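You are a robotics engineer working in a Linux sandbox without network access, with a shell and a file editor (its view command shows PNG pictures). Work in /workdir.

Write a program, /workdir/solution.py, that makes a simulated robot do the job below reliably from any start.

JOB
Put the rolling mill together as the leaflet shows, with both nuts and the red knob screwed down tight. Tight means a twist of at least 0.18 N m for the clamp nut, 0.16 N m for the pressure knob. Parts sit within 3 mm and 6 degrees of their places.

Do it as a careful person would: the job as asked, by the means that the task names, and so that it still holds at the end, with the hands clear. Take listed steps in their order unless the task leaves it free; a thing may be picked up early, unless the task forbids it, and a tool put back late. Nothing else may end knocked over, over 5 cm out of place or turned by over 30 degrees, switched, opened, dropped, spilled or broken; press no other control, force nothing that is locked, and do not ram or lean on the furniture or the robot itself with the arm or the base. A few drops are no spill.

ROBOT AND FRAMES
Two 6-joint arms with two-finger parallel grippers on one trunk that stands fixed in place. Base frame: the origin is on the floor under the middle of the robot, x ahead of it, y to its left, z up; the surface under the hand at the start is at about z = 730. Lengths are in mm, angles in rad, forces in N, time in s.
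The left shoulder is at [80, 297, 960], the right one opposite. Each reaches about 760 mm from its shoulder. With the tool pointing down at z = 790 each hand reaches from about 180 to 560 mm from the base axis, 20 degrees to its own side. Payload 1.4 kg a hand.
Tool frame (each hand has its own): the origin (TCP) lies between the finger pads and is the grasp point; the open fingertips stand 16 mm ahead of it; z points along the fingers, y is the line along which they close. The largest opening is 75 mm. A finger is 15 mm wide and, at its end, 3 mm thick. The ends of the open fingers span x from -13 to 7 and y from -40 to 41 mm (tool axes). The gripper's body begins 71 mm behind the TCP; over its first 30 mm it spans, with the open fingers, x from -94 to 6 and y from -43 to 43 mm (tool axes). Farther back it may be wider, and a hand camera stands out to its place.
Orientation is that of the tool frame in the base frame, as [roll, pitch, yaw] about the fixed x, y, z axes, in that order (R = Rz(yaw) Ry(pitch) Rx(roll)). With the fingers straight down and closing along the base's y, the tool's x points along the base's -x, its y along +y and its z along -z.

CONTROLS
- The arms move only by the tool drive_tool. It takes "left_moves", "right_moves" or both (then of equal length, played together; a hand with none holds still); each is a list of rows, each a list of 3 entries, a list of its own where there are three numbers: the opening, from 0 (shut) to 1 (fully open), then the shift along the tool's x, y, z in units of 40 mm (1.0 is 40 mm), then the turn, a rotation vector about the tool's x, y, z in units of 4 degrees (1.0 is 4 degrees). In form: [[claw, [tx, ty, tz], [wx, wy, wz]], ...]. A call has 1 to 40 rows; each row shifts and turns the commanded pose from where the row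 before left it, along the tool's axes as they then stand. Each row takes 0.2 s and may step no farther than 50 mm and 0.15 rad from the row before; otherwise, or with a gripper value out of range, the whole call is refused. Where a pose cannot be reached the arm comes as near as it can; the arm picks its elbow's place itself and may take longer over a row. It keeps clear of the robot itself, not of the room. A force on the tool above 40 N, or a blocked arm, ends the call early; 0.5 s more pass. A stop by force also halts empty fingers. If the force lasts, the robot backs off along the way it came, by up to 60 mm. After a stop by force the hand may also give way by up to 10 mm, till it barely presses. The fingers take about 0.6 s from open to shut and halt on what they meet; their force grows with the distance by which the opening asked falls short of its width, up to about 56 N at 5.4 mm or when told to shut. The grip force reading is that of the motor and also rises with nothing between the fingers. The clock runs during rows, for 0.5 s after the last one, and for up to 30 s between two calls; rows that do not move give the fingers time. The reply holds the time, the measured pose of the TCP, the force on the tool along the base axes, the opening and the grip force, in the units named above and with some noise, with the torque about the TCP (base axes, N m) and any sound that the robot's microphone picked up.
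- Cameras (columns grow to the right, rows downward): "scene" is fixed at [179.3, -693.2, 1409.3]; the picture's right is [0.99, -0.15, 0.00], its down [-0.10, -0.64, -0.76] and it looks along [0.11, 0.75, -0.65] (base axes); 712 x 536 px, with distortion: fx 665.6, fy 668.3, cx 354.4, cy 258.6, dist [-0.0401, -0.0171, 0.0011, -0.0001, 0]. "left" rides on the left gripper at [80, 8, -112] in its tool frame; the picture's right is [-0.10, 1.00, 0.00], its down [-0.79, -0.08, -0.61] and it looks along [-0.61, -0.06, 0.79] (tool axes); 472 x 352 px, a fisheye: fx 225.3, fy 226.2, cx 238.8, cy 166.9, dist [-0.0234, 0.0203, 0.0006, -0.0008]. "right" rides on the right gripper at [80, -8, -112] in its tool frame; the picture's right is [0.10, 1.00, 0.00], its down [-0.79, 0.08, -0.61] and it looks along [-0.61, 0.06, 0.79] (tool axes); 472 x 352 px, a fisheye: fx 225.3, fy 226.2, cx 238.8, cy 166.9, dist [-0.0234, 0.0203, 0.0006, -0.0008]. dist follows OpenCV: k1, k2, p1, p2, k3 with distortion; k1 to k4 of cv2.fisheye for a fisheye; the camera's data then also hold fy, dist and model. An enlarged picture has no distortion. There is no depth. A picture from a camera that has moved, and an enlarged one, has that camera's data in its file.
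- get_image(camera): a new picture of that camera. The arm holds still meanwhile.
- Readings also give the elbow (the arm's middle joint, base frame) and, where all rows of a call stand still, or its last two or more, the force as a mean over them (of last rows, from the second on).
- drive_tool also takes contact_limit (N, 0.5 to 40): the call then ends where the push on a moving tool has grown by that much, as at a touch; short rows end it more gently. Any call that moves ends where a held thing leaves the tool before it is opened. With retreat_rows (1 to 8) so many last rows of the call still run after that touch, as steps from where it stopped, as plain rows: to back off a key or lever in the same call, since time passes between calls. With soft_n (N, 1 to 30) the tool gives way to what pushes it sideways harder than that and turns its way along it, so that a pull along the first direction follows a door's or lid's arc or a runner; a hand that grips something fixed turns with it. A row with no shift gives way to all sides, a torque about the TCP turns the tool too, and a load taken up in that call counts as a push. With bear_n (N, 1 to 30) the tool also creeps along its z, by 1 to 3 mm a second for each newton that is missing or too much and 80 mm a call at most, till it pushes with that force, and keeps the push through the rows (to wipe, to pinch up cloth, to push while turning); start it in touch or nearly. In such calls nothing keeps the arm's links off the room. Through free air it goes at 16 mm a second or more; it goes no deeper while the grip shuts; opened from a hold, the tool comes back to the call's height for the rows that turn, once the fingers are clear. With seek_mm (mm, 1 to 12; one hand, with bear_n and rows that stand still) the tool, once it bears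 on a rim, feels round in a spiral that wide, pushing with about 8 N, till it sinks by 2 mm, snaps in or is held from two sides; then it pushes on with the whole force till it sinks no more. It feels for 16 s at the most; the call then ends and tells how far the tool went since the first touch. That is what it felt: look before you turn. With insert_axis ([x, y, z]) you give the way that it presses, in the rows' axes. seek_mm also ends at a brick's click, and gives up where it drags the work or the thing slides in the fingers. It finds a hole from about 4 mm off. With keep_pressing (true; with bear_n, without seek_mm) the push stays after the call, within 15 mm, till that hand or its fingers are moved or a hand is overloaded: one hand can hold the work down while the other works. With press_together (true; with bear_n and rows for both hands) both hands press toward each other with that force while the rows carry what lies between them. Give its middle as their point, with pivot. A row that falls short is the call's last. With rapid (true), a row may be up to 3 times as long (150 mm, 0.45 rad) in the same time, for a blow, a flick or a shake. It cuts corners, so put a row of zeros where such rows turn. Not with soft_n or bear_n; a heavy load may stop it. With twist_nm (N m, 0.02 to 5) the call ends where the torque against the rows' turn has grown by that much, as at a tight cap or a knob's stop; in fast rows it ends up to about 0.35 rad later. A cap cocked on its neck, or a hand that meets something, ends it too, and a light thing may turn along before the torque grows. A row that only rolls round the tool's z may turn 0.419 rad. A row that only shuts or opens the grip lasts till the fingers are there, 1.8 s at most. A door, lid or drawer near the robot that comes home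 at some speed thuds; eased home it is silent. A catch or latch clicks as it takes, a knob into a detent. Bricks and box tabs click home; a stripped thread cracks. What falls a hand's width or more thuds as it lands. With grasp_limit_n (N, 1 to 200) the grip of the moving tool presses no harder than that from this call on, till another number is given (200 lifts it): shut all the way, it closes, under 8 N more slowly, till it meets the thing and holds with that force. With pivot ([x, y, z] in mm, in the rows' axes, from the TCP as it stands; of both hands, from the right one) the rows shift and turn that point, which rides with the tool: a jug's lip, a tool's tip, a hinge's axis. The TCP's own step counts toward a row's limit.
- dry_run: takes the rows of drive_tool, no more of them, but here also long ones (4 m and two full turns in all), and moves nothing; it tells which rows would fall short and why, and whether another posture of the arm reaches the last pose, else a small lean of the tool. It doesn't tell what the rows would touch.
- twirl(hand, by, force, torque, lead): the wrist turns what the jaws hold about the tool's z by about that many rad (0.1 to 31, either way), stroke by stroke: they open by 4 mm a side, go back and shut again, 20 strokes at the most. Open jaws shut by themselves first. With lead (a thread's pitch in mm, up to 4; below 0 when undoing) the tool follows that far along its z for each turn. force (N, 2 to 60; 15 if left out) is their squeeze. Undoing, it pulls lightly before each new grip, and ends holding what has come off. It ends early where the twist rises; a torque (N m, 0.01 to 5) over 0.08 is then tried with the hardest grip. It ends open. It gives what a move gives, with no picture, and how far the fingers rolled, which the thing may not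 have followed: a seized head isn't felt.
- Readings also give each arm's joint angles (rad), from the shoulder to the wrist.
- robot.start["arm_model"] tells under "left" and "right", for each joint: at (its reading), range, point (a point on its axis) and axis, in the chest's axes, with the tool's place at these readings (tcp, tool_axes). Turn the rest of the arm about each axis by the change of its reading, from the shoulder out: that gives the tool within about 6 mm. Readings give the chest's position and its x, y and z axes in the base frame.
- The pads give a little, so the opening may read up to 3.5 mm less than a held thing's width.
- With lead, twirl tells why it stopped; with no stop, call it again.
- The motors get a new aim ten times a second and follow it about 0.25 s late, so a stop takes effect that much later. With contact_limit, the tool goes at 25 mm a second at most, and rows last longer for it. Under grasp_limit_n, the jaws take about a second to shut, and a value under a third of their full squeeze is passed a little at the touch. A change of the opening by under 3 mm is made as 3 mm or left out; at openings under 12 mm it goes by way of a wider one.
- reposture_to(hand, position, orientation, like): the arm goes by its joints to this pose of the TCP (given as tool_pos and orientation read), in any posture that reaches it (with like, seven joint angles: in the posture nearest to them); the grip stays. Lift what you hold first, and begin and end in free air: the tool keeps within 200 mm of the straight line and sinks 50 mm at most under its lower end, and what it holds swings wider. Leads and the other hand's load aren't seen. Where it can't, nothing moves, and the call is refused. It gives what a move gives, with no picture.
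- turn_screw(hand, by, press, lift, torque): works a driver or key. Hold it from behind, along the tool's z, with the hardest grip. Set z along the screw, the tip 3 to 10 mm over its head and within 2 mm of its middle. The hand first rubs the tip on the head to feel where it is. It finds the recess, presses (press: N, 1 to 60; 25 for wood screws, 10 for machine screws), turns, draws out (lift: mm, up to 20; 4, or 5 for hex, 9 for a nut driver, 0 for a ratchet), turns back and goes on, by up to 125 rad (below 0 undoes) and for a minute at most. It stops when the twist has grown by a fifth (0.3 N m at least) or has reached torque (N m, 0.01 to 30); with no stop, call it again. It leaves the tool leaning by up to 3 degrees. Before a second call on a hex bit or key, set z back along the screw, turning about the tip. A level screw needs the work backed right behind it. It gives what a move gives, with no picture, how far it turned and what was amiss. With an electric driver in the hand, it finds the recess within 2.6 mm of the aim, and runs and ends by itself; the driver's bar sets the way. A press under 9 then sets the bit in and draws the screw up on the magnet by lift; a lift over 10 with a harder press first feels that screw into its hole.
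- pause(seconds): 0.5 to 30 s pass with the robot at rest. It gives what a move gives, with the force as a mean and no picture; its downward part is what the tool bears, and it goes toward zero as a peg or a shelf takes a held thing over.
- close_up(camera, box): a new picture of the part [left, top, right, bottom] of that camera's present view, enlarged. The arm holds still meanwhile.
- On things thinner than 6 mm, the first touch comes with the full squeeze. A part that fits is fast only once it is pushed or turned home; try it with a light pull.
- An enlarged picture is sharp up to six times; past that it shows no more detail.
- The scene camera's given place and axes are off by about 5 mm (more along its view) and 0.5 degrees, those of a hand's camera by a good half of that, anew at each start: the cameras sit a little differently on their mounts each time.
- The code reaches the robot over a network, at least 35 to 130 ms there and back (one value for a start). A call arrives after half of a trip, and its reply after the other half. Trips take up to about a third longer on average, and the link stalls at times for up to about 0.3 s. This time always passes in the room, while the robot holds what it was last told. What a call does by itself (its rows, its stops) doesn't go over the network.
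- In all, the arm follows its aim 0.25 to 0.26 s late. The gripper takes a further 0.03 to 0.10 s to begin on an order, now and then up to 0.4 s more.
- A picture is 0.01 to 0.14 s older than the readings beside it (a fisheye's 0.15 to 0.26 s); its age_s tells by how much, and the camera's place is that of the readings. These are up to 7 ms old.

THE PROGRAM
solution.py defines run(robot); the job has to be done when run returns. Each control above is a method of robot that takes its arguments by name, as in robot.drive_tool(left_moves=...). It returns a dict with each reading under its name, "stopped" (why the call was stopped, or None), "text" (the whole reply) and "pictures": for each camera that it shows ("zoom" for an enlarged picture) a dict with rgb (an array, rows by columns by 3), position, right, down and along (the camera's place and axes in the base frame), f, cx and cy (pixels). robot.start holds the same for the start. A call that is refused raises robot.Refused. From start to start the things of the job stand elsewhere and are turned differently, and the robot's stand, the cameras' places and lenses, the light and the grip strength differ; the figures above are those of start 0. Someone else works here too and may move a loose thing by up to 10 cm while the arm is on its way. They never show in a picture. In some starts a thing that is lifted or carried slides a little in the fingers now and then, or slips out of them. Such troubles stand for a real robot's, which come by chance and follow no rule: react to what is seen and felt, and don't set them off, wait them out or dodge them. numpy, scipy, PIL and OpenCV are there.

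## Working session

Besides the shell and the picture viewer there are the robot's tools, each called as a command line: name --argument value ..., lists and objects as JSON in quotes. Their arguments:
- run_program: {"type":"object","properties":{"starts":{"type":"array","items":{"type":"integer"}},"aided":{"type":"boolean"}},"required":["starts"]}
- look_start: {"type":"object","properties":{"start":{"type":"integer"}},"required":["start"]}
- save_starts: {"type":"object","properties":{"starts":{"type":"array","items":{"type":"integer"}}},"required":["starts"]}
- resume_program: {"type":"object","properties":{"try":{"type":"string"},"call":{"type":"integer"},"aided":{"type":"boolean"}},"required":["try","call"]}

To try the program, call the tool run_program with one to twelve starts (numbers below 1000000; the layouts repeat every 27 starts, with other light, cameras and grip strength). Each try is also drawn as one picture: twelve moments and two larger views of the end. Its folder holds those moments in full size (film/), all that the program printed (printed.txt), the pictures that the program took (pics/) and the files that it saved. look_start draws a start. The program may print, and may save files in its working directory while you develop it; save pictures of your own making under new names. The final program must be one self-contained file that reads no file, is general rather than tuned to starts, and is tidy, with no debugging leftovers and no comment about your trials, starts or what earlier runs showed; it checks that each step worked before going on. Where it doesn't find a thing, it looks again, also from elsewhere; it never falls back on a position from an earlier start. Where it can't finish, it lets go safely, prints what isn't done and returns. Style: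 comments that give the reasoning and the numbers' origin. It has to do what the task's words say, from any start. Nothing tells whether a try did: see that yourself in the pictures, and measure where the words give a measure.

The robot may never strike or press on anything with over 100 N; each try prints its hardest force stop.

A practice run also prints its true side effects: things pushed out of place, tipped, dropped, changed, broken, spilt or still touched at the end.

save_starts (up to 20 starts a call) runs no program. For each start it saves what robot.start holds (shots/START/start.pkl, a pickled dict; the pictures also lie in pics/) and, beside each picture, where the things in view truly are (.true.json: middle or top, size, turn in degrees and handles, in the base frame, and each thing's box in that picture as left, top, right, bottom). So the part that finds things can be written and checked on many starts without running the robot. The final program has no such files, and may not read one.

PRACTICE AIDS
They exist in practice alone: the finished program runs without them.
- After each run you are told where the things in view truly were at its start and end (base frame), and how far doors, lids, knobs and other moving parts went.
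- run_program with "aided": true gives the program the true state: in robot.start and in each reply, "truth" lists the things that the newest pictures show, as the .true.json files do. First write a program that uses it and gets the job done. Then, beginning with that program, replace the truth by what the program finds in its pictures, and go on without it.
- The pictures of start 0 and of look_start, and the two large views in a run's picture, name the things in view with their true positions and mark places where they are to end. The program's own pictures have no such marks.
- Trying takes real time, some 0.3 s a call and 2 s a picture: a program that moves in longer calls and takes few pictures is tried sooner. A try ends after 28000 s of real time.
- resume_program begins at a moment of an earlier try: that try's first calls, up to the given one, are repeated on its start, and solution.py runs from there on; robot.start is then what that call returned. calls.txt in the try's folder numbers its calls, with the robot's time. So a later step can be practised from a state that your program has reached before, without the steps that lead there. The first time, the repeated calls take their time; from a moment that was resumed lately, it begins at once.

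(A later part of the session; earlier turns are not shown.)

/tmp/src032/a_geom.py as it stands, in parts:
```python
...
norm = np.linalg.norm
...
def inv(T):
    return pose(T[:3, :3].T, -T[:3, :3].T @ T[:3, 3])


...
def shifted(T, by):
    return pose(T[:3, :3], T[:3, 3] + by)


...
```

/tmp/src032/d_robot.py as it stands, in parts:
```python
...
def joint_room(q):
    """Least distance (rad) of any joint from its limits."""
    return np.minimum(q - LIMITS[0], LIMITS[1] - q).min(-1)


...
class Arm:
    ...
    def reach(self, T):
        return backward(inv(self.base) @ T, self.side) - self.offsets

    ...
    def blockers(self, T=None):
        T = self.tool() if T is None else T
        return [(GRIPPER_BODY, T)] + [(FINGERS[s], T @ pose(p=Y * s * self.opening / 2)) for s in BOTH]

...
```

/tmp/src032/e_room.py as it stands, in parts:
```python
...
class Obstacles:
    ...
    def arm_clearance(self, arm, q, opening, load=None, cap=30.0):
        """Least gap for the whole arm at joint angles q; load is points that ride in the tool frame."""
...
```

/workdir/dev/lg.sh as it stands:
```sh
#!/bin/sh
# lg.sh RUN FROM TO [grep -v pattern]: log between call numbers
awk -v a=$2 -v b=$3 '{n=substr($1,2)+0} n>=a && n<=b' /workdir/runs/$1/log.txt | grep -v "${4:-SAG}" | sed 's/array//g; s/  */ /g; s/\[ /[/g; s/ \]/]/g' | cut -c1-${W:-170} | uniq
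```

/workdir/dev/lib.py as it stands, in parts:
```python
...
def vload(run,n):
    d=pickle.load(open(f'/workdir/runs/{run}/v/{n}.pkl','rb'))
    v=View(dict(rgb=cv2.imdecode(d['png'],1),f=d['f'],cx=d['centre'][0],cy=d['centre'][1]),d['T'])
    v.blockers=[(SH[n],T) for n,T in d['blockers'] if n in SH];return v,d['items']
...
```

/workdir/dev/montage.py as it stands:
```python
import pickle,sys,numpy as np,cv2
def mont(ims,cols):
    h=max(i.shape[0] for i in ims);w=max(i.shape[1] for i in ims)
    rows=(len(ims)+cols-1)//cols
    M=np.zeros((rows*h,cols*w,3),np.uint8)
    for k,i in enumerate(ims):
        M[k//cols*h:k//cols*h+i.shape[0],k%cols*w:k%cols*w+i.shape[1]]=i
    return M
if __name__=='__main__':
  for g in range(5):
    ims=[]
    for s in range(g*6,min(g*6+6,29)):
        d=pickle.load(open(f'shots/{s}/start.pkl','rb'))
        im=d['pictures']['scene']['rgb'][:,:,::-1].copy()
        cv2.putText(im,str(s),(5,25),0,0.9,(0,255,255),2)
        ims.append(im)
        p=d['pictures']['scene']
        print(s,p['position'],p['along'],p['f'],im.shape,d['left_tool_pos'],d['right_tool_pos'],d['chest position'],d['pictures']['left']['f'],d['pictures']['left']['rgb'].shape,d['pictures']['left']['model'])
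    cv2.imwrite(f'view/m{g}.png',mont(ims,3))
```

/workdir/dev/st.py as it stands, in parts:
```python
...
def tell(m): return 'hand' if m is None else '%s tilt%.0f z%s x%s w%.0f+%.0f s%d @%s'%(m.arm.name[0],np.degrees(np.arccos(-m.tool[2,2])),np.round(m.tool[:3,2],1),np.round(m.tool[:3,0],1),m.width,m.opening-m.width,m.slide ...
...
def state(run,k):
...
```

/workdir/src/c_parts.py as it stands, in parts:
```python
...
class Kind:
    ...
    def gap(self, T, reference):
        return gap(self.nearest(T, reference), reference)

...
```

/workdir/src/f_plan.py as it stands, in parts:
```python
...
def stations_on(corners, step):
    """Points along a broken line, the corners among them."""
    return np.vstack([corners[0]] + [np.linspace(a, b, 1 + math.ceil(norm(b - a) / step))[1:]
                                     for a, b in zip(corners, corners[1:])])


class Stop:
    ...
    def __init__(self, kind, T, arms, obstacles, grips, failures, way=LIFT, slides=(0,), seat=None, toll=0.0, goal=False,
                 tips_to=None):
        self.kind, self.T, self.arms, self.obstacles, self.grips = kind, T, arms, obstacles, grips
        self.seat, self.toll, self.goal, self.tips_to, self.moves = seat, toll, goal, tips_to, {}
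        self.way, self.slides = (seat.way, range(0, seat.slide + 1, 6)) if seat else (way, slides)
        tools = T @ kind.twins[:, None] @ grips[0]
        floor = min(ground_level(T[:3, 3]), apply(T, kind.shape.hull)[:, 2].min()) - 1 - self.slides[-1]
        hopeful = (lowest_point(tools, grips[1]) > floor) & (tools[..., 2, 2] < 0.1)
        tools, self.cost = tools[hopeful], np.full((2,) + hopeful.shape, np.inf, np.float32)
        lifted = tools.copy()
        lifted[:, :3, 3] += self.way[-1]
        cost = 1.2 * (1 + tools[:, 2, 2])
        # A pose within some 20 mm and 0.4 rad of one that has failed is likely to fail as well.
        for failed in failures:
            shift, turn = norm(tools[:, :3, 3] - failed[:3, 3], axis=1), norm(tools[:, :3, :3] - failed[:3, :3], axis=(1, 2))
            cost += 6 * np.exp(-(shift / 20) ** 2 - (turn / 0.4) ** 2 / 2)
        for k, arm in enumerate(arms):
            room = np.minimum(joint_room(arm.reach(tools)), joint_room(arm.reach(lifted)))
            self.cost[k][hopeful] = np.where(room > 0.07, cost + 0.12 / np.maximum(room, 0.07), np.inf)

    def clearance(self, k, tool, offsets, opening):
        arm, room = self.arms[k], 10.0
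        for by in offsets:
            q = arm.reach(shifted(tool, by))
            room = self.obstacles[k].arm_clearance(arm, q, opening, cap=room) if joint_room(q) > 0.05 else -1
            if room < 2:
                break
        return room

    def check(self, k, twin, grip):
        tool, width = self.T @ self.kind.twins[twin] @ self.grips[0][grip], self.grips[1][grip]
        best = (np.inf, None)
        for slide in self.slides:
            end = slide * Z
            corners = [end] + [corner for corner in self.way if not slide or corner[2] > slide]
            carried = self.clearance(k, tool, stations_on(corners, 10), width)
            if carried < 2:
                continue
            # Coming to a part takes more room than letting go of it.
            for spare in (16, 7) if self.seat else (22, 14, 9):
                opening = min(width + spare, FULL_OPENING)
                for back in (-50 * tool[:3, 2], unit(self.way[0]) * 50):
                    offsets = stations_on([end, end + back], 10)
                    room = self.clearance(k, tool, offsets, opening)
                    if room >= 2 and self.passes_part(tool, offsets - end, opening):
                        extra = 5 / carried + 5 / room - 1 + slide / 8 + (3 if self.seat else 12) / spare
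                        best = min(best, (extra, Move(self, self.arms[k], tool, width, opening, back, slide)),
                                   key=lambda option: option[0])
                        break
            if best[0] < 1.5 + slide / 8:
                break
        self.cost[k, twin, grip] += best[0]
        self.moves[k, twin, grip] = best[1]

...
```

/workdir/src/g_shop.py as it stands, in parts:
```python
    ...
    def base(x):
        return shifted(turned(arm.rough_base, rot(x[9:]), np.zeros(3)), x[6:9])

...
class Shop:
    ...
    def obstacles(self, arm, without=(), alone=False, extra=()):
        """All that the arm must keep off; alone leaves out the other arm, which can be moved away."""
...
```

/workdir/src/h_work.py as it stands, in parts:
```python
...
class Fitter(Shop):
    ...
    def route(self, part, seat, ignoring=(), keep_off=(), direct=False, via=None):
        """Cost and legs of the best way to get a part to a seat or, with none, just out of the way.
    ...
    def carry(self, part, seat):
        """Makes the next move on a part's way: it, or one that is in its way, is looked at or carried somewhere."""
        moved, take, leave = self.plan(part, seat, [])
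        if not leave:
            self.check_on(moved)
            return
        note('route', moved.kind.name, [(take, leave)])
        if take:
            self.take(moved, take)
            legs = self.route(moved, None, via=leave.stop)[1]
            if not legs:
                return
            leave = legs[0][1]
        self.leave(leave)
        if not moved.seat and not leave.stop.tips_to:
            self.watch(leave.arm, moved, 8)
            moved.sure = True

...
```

```bash
cd /workdir && cat dev/st.py && sed -n 1,60p dev/lib.py && cat dev/hook_dev.py && grep -n "route\|SETBACK" runs/033_start104/log.txt | head -12
```

```text
import sys
sys.path.insert(0,'/workdir/dev')
from lib import *
import types
def tell(m): return 'hand' if m is None else '%s tilt%.0f z%s x%s w%.0f+%.0f s%d @%s'%(m.arm.name[0],np.degrees(np.arccos(-m.tool[2,2])),np.round(m.tool[:3,2],1),np.round(m.tool[:3,0],1),m.width,m.opening-m.width,m.slide,m.tool[:3,3].round())
def truth_state(s):
    start=pickle.load(open(f'/workdir/shots/{s}/start.pkl','rb'));shop=Fitter(types.SimpleNamespace(start=start,Refused=RuntimeError));K={k.name:k for k in KIT};T={}
    for f in glob.glob(f'/workdir/shots/{s}/pics/*.true.json'):
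        d=json.load(open(f))
        for t in d if isinstance(d,list) else d.get('things',d): T[(t['name'],tuple(t['centre']))]=t
    o=np.array([t['centre'] for t in T.values() if t['name']=='bridge plate'][0])*[1,1,0]+[35,247,739]
    for a in shop.arms:
        a.base=a.usual_base=pose(p=-o);a.q=np.array([0.25*a.side,-0.35,1.35,1.35,0,0]);a.aim=a.reading=forward(a.q,a.side)[0]
    for t in T.values():
        k=K[t['name']];c=np.array(t['centre'])-o;h=t['foot_top_z'][1]-t['foot_top_z'][0];bb=box(*np.c_[k.shape.low,k.shape.high].ravel())
        Rs=[rot_z(a)@rot_x(t['tilt'])@rot_z(-a) for a in range(0,360,15)];R=rot_z(t['yaw']+90)@min(Rs,key=lambda R:round(abs(np.ptp(bb@R[2])-h)))
        U=pose(R,c-R@k.shape.middle);low=apply(U,k.shape.hull)[:,2].min();g=0 if abs(low)<2 else -9 if abs(low+9)<2 else low
        shop.parts.append(Part(k,shifted(U,(g-low)*Z)))
    shop.scenery=[(TABLE,HERE),(MAT,HERE),(WALL,HERE),(FRAME,HERE),(LEAFLET,pose(p=(275,-10,-9)))]
    return shop,leaflet_steps()
def state(run,k):
    if run.isdigit(): return truth_state(int(run))
    S=pickle.load(open(f'/workdir/runs/{run}/state{k}.pkl','rb'));start=pickle.load(open('/workdir/shots/0/start.pkl','rb'))
    shop=Fitter(types.SimpleNamespace(start=start,Refused=RuntimeError));seats=leaflet_steps()
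    for a,d in zip(shop.arms,S['arms']): a.__dict__.update(d);a.base=a.usual_base
    shop.scenery=[(TABLE,HERE),(MAT,HERE),(WALL,HERE),(FRAME,HERE),(LEAFLET,S['leaflet'])];shop.hunches=S['hunches'];K={k.name:k for k in KIT}
    for n,T,sure,k in S['parts']:
        p=Part(K[n],T,sure);shop.parts.append(p)
        if k is not None: p.seat=seats[k];seats[k].part=p
    return shop,seats
import sys,pickle,time,glob,json
sys.path.insert(0,'/workdir/dev')
import base as B
from montage import mont
for _f in sorted(glob.glob('/workdir/src/*.py')): exec(compile(open(_f).read(),_f,'exec'))
np.set_printoptions(precision=2,suppress=True,linewidth=170)
def draw(view,items,k=1,col=(255,0,255),blockers=False):
    im=cv2.resize(view.rgb[:,:,::-1],None,fx=k,fy=k,interpolation=cv2.INTER_CUBIC)
    keep=view.blockers
    if not blockers: view.blockers=[]
    for it in items:
        px=view.edges(it[0],it[1],3000)[2]
        for (u,v) in (px+.5)*k-.5: cv2.circle(im,(int(u*16),int(v*16)),8,it[2] if len(it)>2 else col,-1,cv2.LINE_AA,4)
    view.blockers=keep
    return im
def label(im,t): cv2.putText(im,str(t),(3,14),0,.5,(0,255,255),1);return im
def out(ims,cols,name='a'): cv2.imwrite(f'/workdir/view/{name}.png',mont(ims,cols))
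def unpack(d):
    v=View(dict(rgb=cv2.imdecode(d['png'],1),f=d['f'],cx=d['centre'][0],cy=d['centre'][1]),d['T'])
    v.blockers=list(zip([GRIPPER_BODY,FINGERS[-1],FINGERS[1]],d['blockers']));v.arm=d['arm'];return v
def survey(s,run='01[45]'):
    S=pickle.load(open(glob.glob(f'/workdir/runs/{run}_start{s}/survey.pkl')[-1],'rb'));return [unpack(d) for d in S['views']]
KN={k.name:k for k in KIT}
SH={k.name:k.shape for k in KIT};SH.update({'FRAME':FRAME,'body':GRIPPER_BODY,'f-1':FINGERS[-1],'f1':FINGERS[1],'LEAFLET':LEAFLET,'FIXTURES':FIXTURES})
def vload(run,n):
    d=pickle.load(open(f'/workdir/runs/{run}/v/{n}.pkl','rb'))
    v=View(dict(rgb=cv2.imdecode(d['png'],1),f=d['f'],cx=d['centre'][0],cy=d['centre'][1]),d['T'])
    v.blockers=[(SH[n],T) for n,T in d['blockers'] if n in SH];return v,d['items']
def inspections(run):
    L=open(f'/workdir/runs/{run}/log.txt').read().split('\n');ns=[]
    for l in L:
        w=l.split()
        if len(w)>2 and w[1]=='inspect': ns.append(int(w[2][1:]))
        elif len(w)>2 and w[1]=='found':
            spot=np.array(l.split('[')[1].split(']')[0].split(),float);r=float(l.split(']')[1].split()[0]);yield ns,spot,r;ns=[]
import pickle,traceback,sys,time,os,json
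np.set_printoptions(precision=1,suppress=True,linewidth=200)
CFG=__CFG__;CFG.update(CFG.get(os.getcwd().split('start')[-1],{}))
SEEN=set();WALL_T={};CLOCK=[0];LOG=open('log.txt','w',buffering=1);COUNT=[0];SHOP=[None];CALLS=[0];T0=time.time()
def pack(v): return dict(png=cv2.imencode('.png',v.rgb)[1],T=v.T,f=v.f,centre=v.centre,blockers=[T for _,T in v.blockers[:3]],arm='')
def tell(m): return 'hand' if m is None else '%s tilt%.0f x%s w%.0f+%.0f s%d @%s'%(m.arm.name[0],np.degrees(np.arccos(-m.tool[2,2])),np.round(m.tool[:3,0],1),m.width,m.opening-m.width,m.slide,m.tool[:3,3].round())
def overlay(view,items):
    im=view.rgb[:,:,::-1].copy()
    for sh,T in items:
        for (u,v) in view.edges(sh,T,3000)[2]: cv2.circle(im,(int(u*16),int(v*16)),9,(255,0,255),-1,cv2.LINE_AA,4)
    return im
def fmt(w):
    if isinstance(w,np.ndarray) and w.shape==(6,) and abs(w[3:]).max()<.7: return str(w*[1,1,1,57.3,57.3,57.3])
    if isinstance(w,(float,np.floating)): return '%.2f'%w
    if isinstance(w,tuple): return ' '.join(map(fmt,w))
    return str(w)
def note(tag,*w):
    if w and isinstance(w[0],View):
        COUNT[0]+=1;im=overlay(w[0],w[1]);cv2.putText(im,f'{COUNT[0]} {tag}',(3,16),0,.6,(0,255,255),1);os.makedirs('v',exist_ok=True);cv2.imwrite(f'v/{COUNT[0]}.jpg',im)
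        pickle.dump(dict(pack(w[0]),blockers=[(NAMES.get(id(s)),T) for s,T in w[0].blockers],items=[(NAMES.get(id(s)),T) for s,T in w[1]]),open(f'v/{COUNT[0]}.pkl','wb'));w=('#%d'%COUNT[0],)+w[2:]
    if tag=='SETBACK' and not isinstance(w[0],Setback): print('CRASH',''.join(traceback.format_exception(w[0])))
    if tag=='route': w=(w[0],' | '.join(tell(a)+' > '+tell(b) for a,b in w[1]))
    print(f'c{CALLS[0]}',tag,*map(fmt,w),file=LOG)
NAMES={id(k.shape):k.name for k in KIT};NAMES.update({id(FRAME):'FRAME',id(GRIPPER_BODY):'body',id(FINGERS[-1]):'f-1',id(FINGERS[1]):'f1',id(LEAFLET):'LEAFLET',id(FIXTURES):'FIXTURES'})
class Counted:
    def __init__(s,r): s.r=r;s.start=r.start;s.Refused=r.Refused;s.last=r.start
    def __getattr__(s,n):
        f=getattr(s.r,n)
        def g(**k):
            CALLS[0]+=1;t=time.time();x=f(**k);s.last=x;WALL_T[n]=WALL_T.get(n,0)+time.time()-t
            if 'clock' in x: CLOCK[0]=x['clock']
            if n=='close_up' and CFG.get('truth') and 'truth' in x and sys._getframe(3).f_code.co_name=='watch' and sys._getframe(5).f_code.co_name=='screw':
                tr=[(t['name'][-4:],t['centre'],t['yaw'],t['tilt']) for t in x['truth'] if t['centre'][2]>870 and t['name'][-3:] in('nut','nob')]
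                if tr: note('TRUTH',tr)
            odd=[l for l in x['text'].split('\n') if l.strip() and not l.startswith(('clock','left_','right_','chest','left joints allow','right joints allow'))] if n!='close_up' else []
            if x.get('stopped') or n in('twirl','reposture_to') or odd and str(odd) not in SEEN: note('REPLY',n,x.get('stopped'),str(odd)[:400])
            if CALLS[0]<3: SEEN.add(str(odd))
            return x
        return g
class Dev(Fitter):
    def inspect(s,spot,radius,suspect=None):
        views,found=super().inspect(spot,radius,suspect)
        for v in views: note('inspect',v,[(p.kind.shape,p.T) for p in found])
        note('found',spot.round(),radius,[(p.kind.name,p.T[:3,3].round(),p.T[2,:3].round(2)) for p in found],'%.0f'%(time.time()-T0));return views,found
    def verify(s,part,depth=0.0):
        super().verify(part,depth);sights=[]
        for _ in range(CFG.get('extra_views',0)):
            with contextlib.suppress(Setback): sights.append(s.go_see(s.busy,part.T[:3,3],(210,260,320),40,sights,part));s.measure(s.busy,part)
    def assemble(s,seats):
        done=super().assemble(seats)
        if len(done)==16 and CFG.get('undo'):
            for seat in seats[14:]:
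                try: s.undo(seat.part)
                except Setback as e: note('UNDO failed',e);s.recover(e)
                if not s.install(seat): done.discard(seat)
        return done
    def undo(s,part):
        opening=part.kind.spans[0][1]+14;arm,arc=s.best_arc(part,opening);at=len(arc)//2+2;keep=part.T;part.T=pose(p=part.T[:3,3]);s.busy=arm
        s.get_round(arm,part,arc[at],30*unit(Z-arc[at][:3,2]),opening,14);arm.way_out=[]
        try:
            arm.jaws(0,4);tool=arm.tool();axis=apply(tool,apply(inv(tool),part.T[:3,3])*[1,0,1]);rows=[]
            for a in [*np.arange(1.5,13,1.5),16,20,24,28,34,40,46]:
                arm.follow(arm.reach(np.array([turned(tool,rot_z(a),axis)])),2)
                rows.append('%.0f:%.2f'%(gap(tool,arm.tool())[1],arm.reply[arm.name+'_ft_torque'][2]))
            note('UNDO',part.kind.name,' '.join(rows))
        finally:
            arm.jaws(opening,3);arm.way_out=[shifted(arm.tool(),35*unit(Z-arm.tool()[:3,2]))];s.back_out(arm)
    def make_room(s,seats): save(s,-1);super().make_room(seats)
    def install(s,seat):
        k=SEATS.index(seat)
        if k>CFG.get('last',15): return False
        if k in CFG.get('skip',[]): return True
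        if not seat.part: save(s,k)
        ok=super().install(seat)
        if not ok: print('FAILED',k);CFG['skip']=CFG.get('skip',[])+[k]
        return ok or not(any(a.held for a in s.arms) or k<7 or k==12 or CFG.get('strict'))
    def survey(s,*a):
        views=super().survey(*a)
        pickle.dump(dict(views=[pack(v) for v in views],bases=[a.base for a in s.arms],cal=[(a.offsets,a.mount) for a in s.arms]),open('survey.pkl','wb'))
        note('survey',len(s.parts),'missing',[k.name for k in dict.fromkeys(KIT) if sum(p.kind is k for p in s.parts)<KIT.count(k)],len(s.hunches),'%.0f'%(time.time()-T0))
def save(shop,k):
    A=[{n:v for n,v in a.__dict__.items() if n not in('robot','reply','lens','held','partner')} for a in shop.arms]
    pickle.dump(dict(arms=A,leaflet=shop.scenery[-1][1],hunches=shop.hunches,step=k,parts=[(p.kind.name,p.T,p.sure,None if p.seat is None else SEATS.index(p.seat)) for p in shop.parts]),open(f'state{k}.pkl','wb'))
    note('STEP',k,SEATS[k].kind.name if k<16 else 'end','real %.0f cpu %.0f sim %.0f'%(time.time()-T0,time.process_time(),CLOCK[0]),{n:round(v) for n,v in WALL_T.items()})
SEATS=leaflet_steps();leaflet_steps=lambda:SEATS
_run=run;Fitter=Dev
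def run(robot):
  try:
    _run(Counted(robot));note('FINISHED',CLOCK[0],time.time()-T0,'MB',__import__('resource').getrusage(0).ru_maxrss//1024)
  except Exception: traceback.print_exc(file=sys.stdout)
23:c92 route short bearing block l tilt45 x[-0.3 -0.6 -0.7] w24+22 s0 @[ 26. 302.  20.] > l tilt45 x[-0.7  0.  -0.7] w24+16 s0 @[-16. -44.  59.]
31:c102 route short bearing block hand > l tilt45 x[ 0.   0.7 -0.7] w24+22 s0 @[-108. -123.   19.]
37:c111 route short bearing block l tilt45 x[-0.   0.7 -0.7] w24+22 s0 @[-107. -121.   24.] > l tilt45 x[-0.7  0.  -0.7] w24+16 s0 @[-16. -44.  59.]
45:c122 route short bearing block hand > l tilt45 x[ 0.   0.7 -0.7] w24+22 s0 @[-108. -123.   21.]
51:c131 route short bearing block l tilt45 x[-0.   0.7 -0.7] w24+22 s0 @[-107. -124.   24.] > l tilt45 x[-0.7  0.  -0.7] w24+16 s0 @[-16. -44.  59.]
59:c142 route short bearing block hand > l tilt45 x[ 0.   0.7 -0.7] w24+22 s0 @[-108. -121.   20.]
68:c154 route short bearing block l tilt46 x[-0.   0.7 -0.7] w24+22 s0 @[-106. -126.   24.] > l tilt45 x[-0.7  0.  -0.7] w24+16 s0 @[-16. -44.  59.]
76:c165 route short bearing block hand > l tilt45 x[-0.   0.7 -0.7] w24+22 s0 @[-108. -121.   21.]
85:c177 route short bearing block l tilt46 x[-0.   0.7 -0.7] w24+22 s0 @[-106. -126.   25.] > l tilt45 x[-0.7  0.  -0.7] w24+16 s0 @[-16. -44.  59.]
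93:c188 route short bearing block hand > l tilt45 x[-0.   0.7 -0.7] w24+22 s0 @[-108. -127.   21.]
102:c200 route short bearing block l tilt45 x[-0.   0.7 -0.7] w24+22 s0 @[-102. -131.   24.] > l tilt45 x[-0.7  0.  -0.7] w24+16 s0 @[-16. -44.  59.]
110:c211 route short bearing block hand > l tilt44 x[ 0.   0.7 -0.7] w24+22 s0 @[-108. -121.   20.]
```

```bash
cd /workdir && sed -n 20,46p runs/033_start104/log.txt | cut -c1-170; cat > dev/t104.py <<'E'
import sys
sys.path.insert(0,'/workdir/dev')
from st import *
shop,seats=state('033_start104',0)
print([ (a.name,a.base[:3,3].round()) for a in shop.arms])
seat=seats[0];print(seat.T[:3,3],seat.way,seat.slide)
part=min([p for p in shop.parts if p.kind is seat.kind],key=lambda p:norm(p.T[:2,3]-[26,302]))
part.sure=True
cost,legs=shop.route(part,seat);print(cost,[(tell(a),tell(b)) for a,b in legs])
leave=legs[0][1];arm=leave.arm
for by in stations_on([0*Z,*seat.way],10):
    q=arm.reach(shifted(leave.tool,by));print(by,q.round(2),round(float(joint_room(q)),3),round(shop.obstacles(arm,[part],alone=True).arm_clearance(arm,q,24,cap=10),1))
for n in (22,28,34):
    v,items=vload('033_start104',n)
    tool=v.blockers[0][1];T=items[0][1]
    grip=inv(tool)@T
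    G=min((seat.T@tw@inv(grip) for tw in part.kind.twins),key=lambda G:gap(G,leave.tool)[1])
    print(n,items[0][0],gap(G,leave.tool))
    for by in stations_on([0*Z,*seat.way],20):
        q=arm.reach(shifted(G,by));print('  ',by,q.round(2),round(float(joint_room(q)),3),round(shop.obstacles(arm,[part],alone=True).arm_clearance(arm,q,24,cap=10),1))
E
OMP_NUM_THREADS=1 python dev/t104.py
```

```text
c92 inspect #17
c92 inspect #18
c92 found [ 33. 318.  10.] 41.58 [('short bearing block', array([ 33., 316.,  10.]), array([ 0., -0.,  1.]))] 394
c92 route short bearing block l tilt45 x[-0.3 -0.6 -0.7] w24+22 s0 @[ 26. 302.  20.] > l tilt45 x[-0.7  0.  -0.7] w24+16 s0 @[-16. -44.  59.]
c94 fit #19 0.92 322.55 [1.  8.9 2.6 0.2 0.3 0. ]
c96 fit #20 0.91 320.34 [ 0.1  1.1 -0.4  0.3 -0.2  0. ]
c96 near [0.8 0.4 0.6]
c98 fit #21 0.73 309.52 [-0.4 -0.2 -0.1 -0.   0.2 -0. ]
c98 near [0.2 0.2 0.2]
c99 width 23.90 24.10
c102 fit #22 0.92 270.84 [ 2.   0.4  0.7  0.  -0.9  0.3]
c102 route short bearing block hand > l tilt45 x[ 0.   0.7 -0.7] w24+22 s0 @[-108. -123.   19.]
c105 SAG left short bearing block [-830.0, 710.0, 1932.0, -193.0, -529.0, -558.0] [-2.3, -5.8, -9.1, -9.3, -5.2, 3.0]
c106 fit #23 0.90 292.76 [-0.1 -0.3 -0.1 -0.1  0.1 -0.3]
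c106 lined up [ 1.8 -0.6  2.1 -0.6 -0.1 -0.3] [-0.7 -0.7 -3.8  1.6  0.4  0.9]
c107 advance 9.96 [ 0.6 -0.4  2.4 -0.2  0.1  0.1]
c111 fit #24 0.92 302.11 [ 2.6  3.6  5.1 -0.4  0.5  0.3]
c111 route short bearing block l tilt45 x[-0.   0.7 -0.7] w24+22 s0 @[-107. -121.   24.] > l tilt45 x[-0.7  0.  -0.7] w24+16 s0 @[-16. -44.  59.]
c114 fit #25 0.91 324.54 [-0.9 -0.1 -1.6  0.   0.1  0. ]
c116 fit #26 0.92 318.84 [-1.6 -1.3  0.2 -0.1 -0.1 -0.3]
c116 near [2.6 1.1 3.1]
c118 fit #27 0.90 310.22 [ 0.5  0.8 -0.2 -0.1 -0.1  0.1]
c118 near [0.6 1.1 1. ]
c119 width 23.90 24.10
c122 fit #28 0.86 272.59 [-1.5 -1.1  0.2  0.1  0.5  0.5]
c122 route short bearing block hand > l tilt45 x[ 0.   0.7 -0.7] w24+22 s0 @[-108. -123.   21.]
c125 SAG left short bearing block [-826.0, 707.0, 1929.0, -186.0, -538.0, -560.0] [-1.5, -5.7, -1.3, -10.2, -4.6, 0.1]
[('left', array([-437.,  -32., -740.])), ('right', array([-445.,  -36., -743.]))]
[  0.  -44.   49.5] [[  0.   0.  89.]
 [  0.   0. 124.]] 24
4.674995998747676 [('l tilt43 z[ 0.3  0.6 -0.7] x[-0.3 -0.6 -0.7] w24+22 s0 @[ 26. 305.  21.]', 'l tilt45 z[ 0.7  0.  -0.7] x[-0.7  0.  -0.7] w24+16 s0 @[-16. -44.  59.]')]
[0. 0. 0.] [-0.82  0.66  1.85 -0.01  0.5   0.68] 1.031 3.1
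[0.   0.   9.89] [-0.82  0.63  1.84  0.02  0.5   0.68] 1.031 3.1
[ 0.    0.   19.78] [-0.82  0.61  1.83  0.05  0.5   0.68] 1.032 3.1
[ 0.    0.   29.67] [-0.82  0.59  1.82  0.08  0.5   0.68] 1.032 3.1
[ 0.    0.   39.56] [-0.82  0.57  1.81  0.12  0.5   0.68] 1.032 3.1
[ 0.    0.   49.44] [-0.82  0.55  1.8   0.15  0.5   0.68] 1.032 3.1
[ 0.    0.   59.33] [-0.82  0.53  1.78  0.18  0.5   0.68] 1.032 3.1
[ 0.    0.   69.22] [-0.82  0.51  1.76  0.22  0.5   0.68] 1.032 3.1
[ 0.    0.   79.11] [-0.82  0.5   1.75  0.25  0.5   0.68] 1.032 5.5
[ 0.  0. 89.] [-0.82  0.48  1.73  0.29  0.5   0.68] 1.032 10
[ 0.    0.   97.75] [-0.82  0.47  1.71  0.32  0.5   0.68] 1.033 10
[  0.    0.  106.5] [-0.82  0.46  1.69  0.35  0.5   0.68] 1.033 10
[  0.     0.   115.25] [-0.82  0.45  1.67  0.38  0.5   0.68] 1.033 10
[  0.   0. 124.] [-0.82  0.44  1.65  0.41  0.5   0.68] 1.033 10
22 short bearing block (np.float64(1.9345787468950943), 0.9777576982583892)
   [0. 0. 0.] [-0.82  0.66  1.84  0.    0.51  0.68] 1.031 1.4
   [ 0.   0.  17.8] [-0.82  0.62  1.83  0.06  0.5   0.68] 1.031 1.4
   [ 0.   0.  35.6] [-0.82  0.58  1.81  0.12  0.5   0.68] 1.031 1.4
   [ 0.   0.  53.4] [-0.82  0.54  1.78  0.18  0.5   0.68] 1.031 1.4
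   [ 0.   0.  71.2] [-0.82  0.51  1.75  0.24  0.5   0.68] 1.032 1.4
   [ 0.  0. 89.] [-0.82  0.48  1.72  0.3   0.5   0.68] 1.032 10
   [  0.    0.  106.5] [-0.82  0.46  1.68  0.36  0.5   0.67] 1.032 10
   [  0.   0. 124.] [-0.82  0.44  1.64  0.43  0.5   0.67] 1.032 10
28 short bearing block (np.float64(2.3517831796006825), 0.7785836766280011)
   [0. 0. 0.] [-0.82  0.65  1.85 -0.01  0.5   0.67] 1.034 1.4
   [ 0.   0.  17.8] [-0.82  0.61  1.84  0.05  0.5   0.67] 1.035 1.4
   [ 0.   0.  35.6] [-0.82  0.57  1.82  0.11  0.5   0.67] 1.035 1.4
   [ 0.   0.  53.4] [-0.82  0.53  1.79  0.17  0.5   0.67] 1.035 1.4
   [ 0.   0.  71.2] [-0.82  0.5   1.76  0.23  0.5   0.67] 1.035 1.4
   [ 0.  0. 89.] [-0.82  0.47  1.73  0.29  0.5   0.67] 1.035 10
   [  0.    0.  106.5] [-0.82  0.45  1.69  0.36  0.5   0.67] 1.036 10
   [  0.   0. 124.] [-0.82  0.43  1.65  0.42  0.5   0.67] 1.036 10
34 short bearing block (np.float64(4.152536501684712), 0.49586474475697306)
   [0. 0. 0.] [-0.83  0.65  1.86  0.    0.51  0.69] 1.028 1.2
   [ 0.   0.  17.8] [-0.83  0.61  1.84  0.06  0.51  0.69] 1.029 1.2
   [ 0.   0.  35.6] [-0.83  0.57  1.82  0.12  0.51  0.69] 1.029 1.2
   [ 0.   0.  53.4] [-0.83  0.53  1.8   0.18  0.51  0.69] 1.029 1.2
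   [ 0.   0.  71.2] [-0.83  0.5   1.77  0.24  0.51  0.69] 1.029 1.2
   [ 0.  0. 89.] [-0.83  0.47  1.73  0.3   0.51  0.69] 1.029 10
   [  0.    0.  106.5] [-0.83  0.45  1.69  0.36  0.51  0.69] 1.03 10
   [  0.   0. 124.] [-0.83  0.43  1.65  0.43  0.51  0.69] 1.03 10
```

```bash
cd /workdir && python - <<'E'
import re
p='src/f_plan.py';s=open(p).read()
s=s.replace("""        self.way, self.slides = (seat.way, range(0, seat.slide + 1, 6)) if seat else (way, slides)
""","""        self.way, self.slides = (seat.way, range(0, seat.slide + 1, 6)) if seat else (way, slides)
        # A grip comes out 1 or 2 mm off the plan; one that has been taken and measured needs no room for that.
        self.least = 2 if len(grips[1]) > 1 else 0.6
""")
s=s.replace("""            if room < 2:
                break""","""            if room < self.least:
                break""")
s=s.replace("if carried < 2:","if carried < self.least:").replace("if room >= 2 and self.passes_part","if room >= self.least and self.passes_part")
open(p,'w').write(s)
p='src/h_work.py';s=open(p).read()
s=s.replace("""            if not legs:
                return
            leave = legs[0][1]""","""            if not legs:                            # as it has come to sit in the hand, it does not fit there
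                self.failures.append(leave.tool)
                return
            leave = legs[0][1]""")
open(p,'w').write(s)
E
grep -n "least" src/f_plan.py; cat dev/sum.sh; cat dev/endpics.py; grep -n "STEP 9\|STEP 10" runs/033_start89/log.txt | cut -c1-60
```

```text
117:        self.least = 2 if len(grips[1]) > 1 else 0.6
138:            if room < self.least:
149:            if carried < self.least:
157:                    if room >= self.least and self.passes_part(tool, offsets - end, opening):
#!/bin/sh
# sum.sh RUNNUMBER: setbacks and step times
for d in /workdir/runs/$1_start*; do echo "== $(basename $d)"; grep -v "^the \|^no " $d/printed.txt | tail -12 | cut -c1-200
awk '/ STEP /{for(i=1;i<=NF;i++) if($i=="sim") printf "[%s %s@%s] ",$3,$1,$(i+1)} /SETBACK|FINISHED| jam |survey/{printf "\n   %s\n",substr($0,1,130)} /REPLY/ && !/reposture|torque grew/{printf "\n   %s\n",substr($0,1,230)}' $d/log.txt | grep -v '^$'; done
import sys,re,glob,cv2
sys.path.insert(0,'/workdir/dev')
from montage import mont
ims=[]
for d in sorted(glob.glob(f'/workdir/runs/{sys.argv[1]}_start*')):
    L=open(d+'/log.txt').read().split('\n')
    i=max(j for j,l in enumerate(L) if ' STEP 10 ' in l)
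    n=[re.search(r'#(\d+)',l).group(1) for l in L[:i] if 'bearing #' in l][-1]
    m=[re.search(r'#(\d+)',l).group(1) for l in L if 'bearing #' in l][-1]
    for k in (n,m):
        im=cv2.imread(f'{d}/v/{k}.jpg');im=cv2.resize(im,(320,320));cv2.putText(im,d.split('start')[-1],(3,310),0,.7,(0,255,255),2);ims.append(im)
cv2.imwrite('/workdir/view/a.png',mont(ims,4))
413:c501 STEP 9 gear guard real 1637 cpu 268 sim 1187 {'driv
818:c897 STEP 10 hand wheel real 3711 cpu 375 sim 2268 {'dri
```

```bash
cd /workdir && sed -n 413,818p runs/033_start89/log.txt | grep -E "route|jam|SETBACK|end |measure|width" | cut -c1-170; sed -i "s/    i=max(j for j,l in enumerate(L) if ' STEP 10 ' in l)/    if not any(' STEP 10 ' in l for l in L): continue\n    i=max(j for j,l in enumerate(L) if ' STEP 10 ' in l)/" dev/endpics.py; python dev/endpics.py 033
```

```text
c505 route gear guard r tilt45 x[-0.7 -0.2 -0.7] w52+22 s0 @[  62. -415.   36.] > r tilt45 x[ 0.  -0.7 -0.7] w52+16 s0 @[  0. -78.  57.]
c512 width 51.10 51.80
c548 jam [ 3.4  4.8  7.   1.6 -0.9  0.3]
c561 jam [ 2.6  4.2  6.8  1.7 -0.9  0.3]
c580 jam [ 3.   5.1  7.2  1.3 -0.4  0. ]
c593 jam [-0.1  3.6  6.   1.7  0.   0.5]
c606 jam [ 2.6  4.7  7.   1.3 -0.5  0.1]
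c623 end [-0.6 -0.2  2.4 -0.2 -0.3 -0.2]
c626 end [-0.4 -0.1  6.3  0.4 -0.6 -0.7]
c629 end [ 0.2  0.   5.7  0.2 -0.7 -0.9]
c629 jam [ 0.2  0.   5.7  0.2 -0.7 -0.9]
c630 SETBACK the gear guard does not go in
c634 route gear guard hand > r tilt48 x[ 0.  -0.7 -0.7] w52+16 s0 @[  0. -79.  52.]
c661 jam [ 3.   4.1  6.7  1.5 -0.9  0.2]
c677 jam [0.2 4.2 6.1 1.7 0.2 0.3]
c696 jam [ 0.1  2.2  5.4  1.   0.5 -0.3]
c715 jam [ 3.8  3.5  6.8  1.8 -1.4  0.6]
c725 jam [ 2.7  4.5  7.3  1.5 -0.4  0.2]
c744 end [ 0.2  0.3  8.3  0.2 -0.5  0. ]
c747 end [ 0.4 -0.   7.5  0.3 -0.5 -0.9]
c750 end [ 0.4  0.   8.5  0.4 -0.4  0.1]
c750 jam [ 0.4  0.   8.5  0.4 -0.4  0.1]
c751 SETBACK the gear guard does not go in
c755 route gear guard hand > r tilt48 x[ 0.  -0.7 -0.7] w52+22 s0 @[-120.   -7.   37.]
c764 route gear guard l tilt13 x[-0.   1.  -0.2] w52+22 s0 @[-118.  -15.   71.] > l tilt15 x[-0.   1.  -0.3] w52+16 s0 @[  0. -87.  83.]
c772 width 51.10 51.80
c812 jam [ 2.7 -1.7  5.4 -0.9 -1.   0.2]
c828 jam [ 2.9 -2.5  5.4 -0.9 -1.   0.1]
c847 jam [ 2.8 -4.5  5.  -0.7 -1.1  0.1]
c857 jam [ 2.5 -1.   4.4 -0.7 -1.2 -0.1]
c870 jam [-0.5 -2.6  5.2 -0.8 -0.9  0. ]
c888 end [ 0.9  0.7  3.7 -0.5  0.2  0. ]
c891 end [-0.1  0.5 -1.  -0.4  0.3 -0. ]
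c897 measure 0.91 289.79 [-0.7  0.2 -0.5  0.   0.2  0.2] 0.33
```

View /workdir/view/a.png

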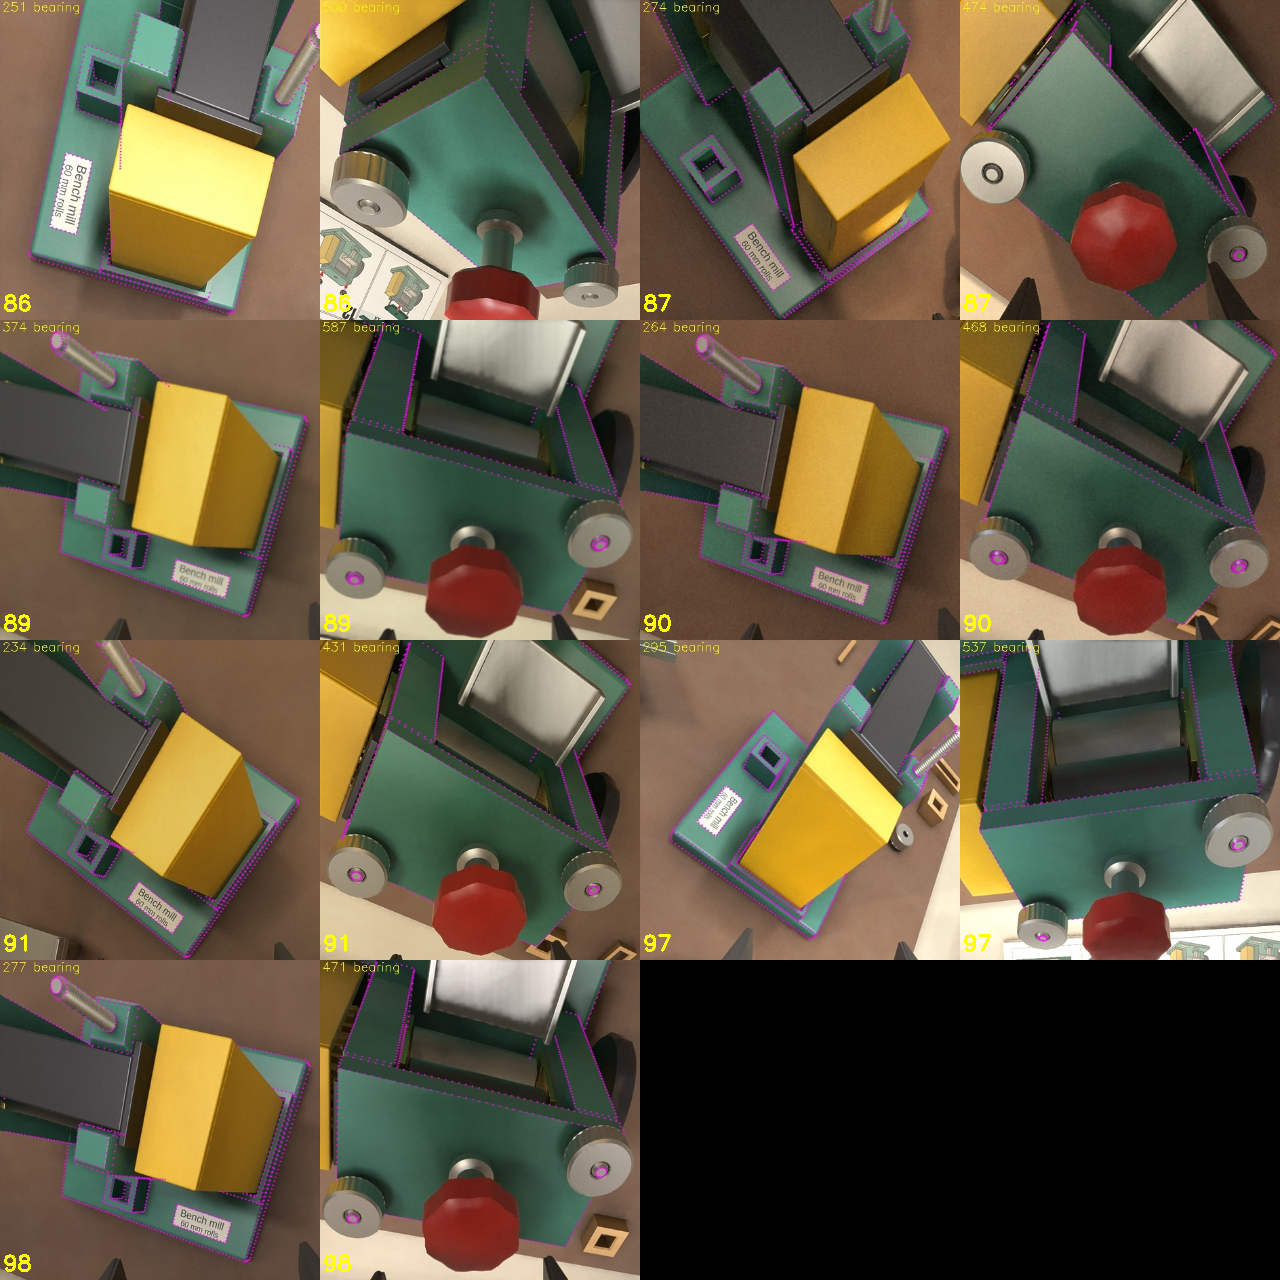

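```bash
cd /workdir && dev/lg.sh 033_start89 512 562 SAG | cut -c1-130; dev/lg.sh 033_start89 870 897 SAG | cut -c1-130; grep -n -i "guard" src/c_parts.py
```

```text
c512 width 51.10 51.80
c515 fit #219 0.90 254.44 [0. 0.1 0.6 -0.6 0.7 -0.5]
c517 fit #220 0.89 254.67 [-0.2 0.7 -0.3 -0.4 -0. 0.2]
c518 bearing #221 0.64 748.09 [-0.8 1.4 -0. 0.2 -0.2 0.3]
c521 fit #222 0.89 254.74 [0.1 -0.1 0.1 -0.1 -0. -0.4]
c522 bearing #223 0.64 433.27 [0.8 0.6 -0.5 -0.3 -0.6 0.]
c522 lined up [1.3 -1.8 0.6 0.2 0.2 -0.6] [0.2 -0.8 -4. 1.2 1.2 0.2]
c524 fit #224 0.90 254.65 [0. 0. -0. 0.1 0. -0.]
c525 bearing #225 0.64 437.19 [-0.4 1. 0.7 0.4 -0.2 -0.]
c525 lined up [1.9 0.5 1.5 -0. -0. -0.1] [0.1 -0.7 -3. 1.3 0.2 0.2]
c527 fit #226 0.89 254.88 [0. -0.1 0.1 -0.2 -0. 0.]
c528 bearing #227 0.68 403.84 [0.5 -1.2 -0.4 -0.4 0.3 0.]
c528 lined up [-2.3 -0.1 -2.3 0.1 0.1 -0.2] [0.2 -1.5 -4.1 1.1 0.2 0.9]
c530 fit #228 0.91 254.61 [-0. -0. -0.1 0.3 0. 0.1]
c531 bearing #229 0.60 442.15 [0.2 -0.1 0.5 0.5 -0.2 -0.1]
c531 lined up [2.1 1.7 2.3 0.1 -0.2 0.1] [0.3 -1.4 -2.5 1.3 -0.1 0.4]
c532 advance 17.00 [-0.6 0.6 2.5 0.2 0.1 0.]
c533 advance 32.30 [-1.1 0.5 2.5 0. 0.2 0.1]
c535 fit #230 0.89 254.60 [-0. 0.2 -0.1 -0. 0. -0.]
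c536 bearing #231 0.65 728.79 [-0.5 -0.9 0.5 -0.2 0.9 -0.]
c536 lined up [0.3 1.5 0.2 0.3 -0.8 -0.1] [0.3 -2. -0.6 -0.9 -1. -0.]
c538 fit #232 0.90 254.56 [0. -0. 0. 0. 0. 0.]
c539 bearing #233 0.65 719.33 [1. -1. -0.1 0. 0. -0.1]
c539 lined up [-0.9 0.9 0.3 0.1 -0.3 0.] [0.2 -0.7 -2.8 0.9 -0.5 -0.1]
c541 fit #234 0.90 254.76 [-0. 0. 0. -0.2 0. 0.1]
c542 bearing #235 0.63 737.85 [0.4 -0.2 -0.1 -0. 0. -0.1]
c542 lined up [0.4 0.8 1.6 -0.1 -0.3 0.1] [-0.3 0.3 -3. 1.8 0.2 0.7]
c543 advance 18.01 [2.4 2.9 7.1 1. -0.7 0.2]
c545 advance 18.01 [4.3 2.8 6.7 0.9 -1. 0.1]
c547 advance 18.01 [3.3 3. 6.8 0.9 -0.7 0.3]
c548 advance 18.01 [3.5 5. 6.8 1.6 -0.9 0.3]
c548 jam [3.4 4.8 7. 1.6 -0.9 0.3]
c551 fit #236 0.91 255.19 [0.1 0. 0.1 -0.5 -0. -0.1]
c552 bearing #237 0.66 652.51 [0. 0.3 0.4 0.1 -0.1 0.1]
c552 lined up [-1.8 -1.4 -4.2 -0.9 0.5 -0.3] [-0.6 -2.1 -3.2 1.1 1.1 1.1]
c554 fit #238 0.91 254.88 [-0. 0. -0.1 0.3 0.1 0.1]
c555 bearing #239 0.64 716.35 [0.1 -0.4 -0. -0. 0. -0.1]
c555 lined up [-0.2 0.4 -1.4 0.2 0. 0.] [-0.9 -3. -3.1 1.4 2.2 1.6]
c556 advance 15.02 [2.5 2.8 7. 1.2 -0.9 0.4]
c558 advance 15.02 [4.5 2.5 6.5 1. -1. 0.3]
c560 advance 15.02 [2.1 3.2 6.8 0.7 -0.8 0.3]
c561 advance 15.02 [2.7 4.4 6.6 1.7 -0.9 0.3]
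c561 jam [2.6 4.2 6.8 1.7 -0.9 0.3]
c870 advance 16.45 [0.8 -1.5 5.4 -0.8 -0.9 0.]
c870 jam [-0.5 -2.6 5.2 -0.8 -0.9 0.]
c873 fit #362 0.82 340.93 [0.3 0.7 0.5 0.2 -0.1 -0.1]
c874 bearing #363 0.72 490.51 [0.5 0.7 -0. 0.1 -0. 0.2]
c874 lined up [1.3 -2.2 3.8 -0.4 -0.5 -0.3] [-1.1 -2.1 1.3 -0.1 -0.2 1.3]
c876 fit #364 0.83 334.38 [0. 0.4 0.2 0.1 0.4 -0.4]
c877 bearing #365 0.74 499.19 [0.5 -0.1 -0. -0. -0.1 0.]
c877 lined up [-1.4 0.2 0.2 0.1 0.1 -0.1] [-0.7 -1.2 -0.1 0.4 -0.3 1.5]
c879 fit #366 0.86 352.50 [0. 0.5 0.3 0.1 0.3 -0.3]
c880 bearing #367 0.72 491.78 [0. -0.2 -0.1 -0. 0.1 -0.1]
c880 lined up [1.1 -1.6 2.2 -0.2 -0.3 -0.1] [-0.3 -0.4 1.4 0.2 -0.3 1.8]
c882 fit #368 0.84 302.16 [0. 0.4 0.3 0.1 0.3 -0.3]
c883 bearing #369 0.73 489.37 [-0.2 0.9 0.3 0. 0. 0.1]
c883 lined up [-2.4 0.9 -3.6 0.4 0.5 0.] [-0. -0.9 -1.8 1.2 -0.5 1.3]
c884 advance 11.96 [-3.6 0.7 6.2 0.6 0.2 -0.1]
c886 advance 11.96 [-2.3 -1.3 2.5 -0.3 0.1 -0.1]
c887 fit #370 0.96 88.06 [-0.1 -0.5 -0.2 -0.3 -0.2 0.3]
c888 bearing #371 0.68 419.48 [-1.4 -1. -0.8 0.2 -0. -0.2]
c888 end [0.9 0.7 3.7 -0.5 0.2 0.]
c890 fit #372 0.94 76.28 [-0.1 0.2 0. 0.2 -0.1 0.2]
c891 bearing #373 0.66 442.56 [1.1 -0.2 0.3 -0.2 0. 0.1]
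c891 end [-0.1 0.5 -1. -0.4 0.3 -0.]
c896 bearing #374 0.59 916.10 [1.2 4.9 1.2 0.3 0. 0.2]
c897 fit #375 0.91 289.79 [-0.7 0.3 -0.8 0. 0.2 0.2]
c897 measure 0.91 289.79 [-0.7 0.2 -0.5 0. 0.2 0.2] 0.33
c897 STEP 10 hand wheel real 3711 cpu 375 sim 2268 {'drive_tool': 2785, 'close_up': 261}
58:def guard_shape():
152:GUARD = Kind('gear guard', guard_shape(), 'yellow', 60, (-Z, -Y, Y, X, Z), [(X, 51.8), (Y, 28)], flip=False)
189:        # Upright, the guard's top would pass the yoke by only 1.4 mm.
190:        Seat(GUARD, (0, -72, 62.7), [(0, 0, 17), (0, -34, 17), (0, -45, 38)], lean=4),
```

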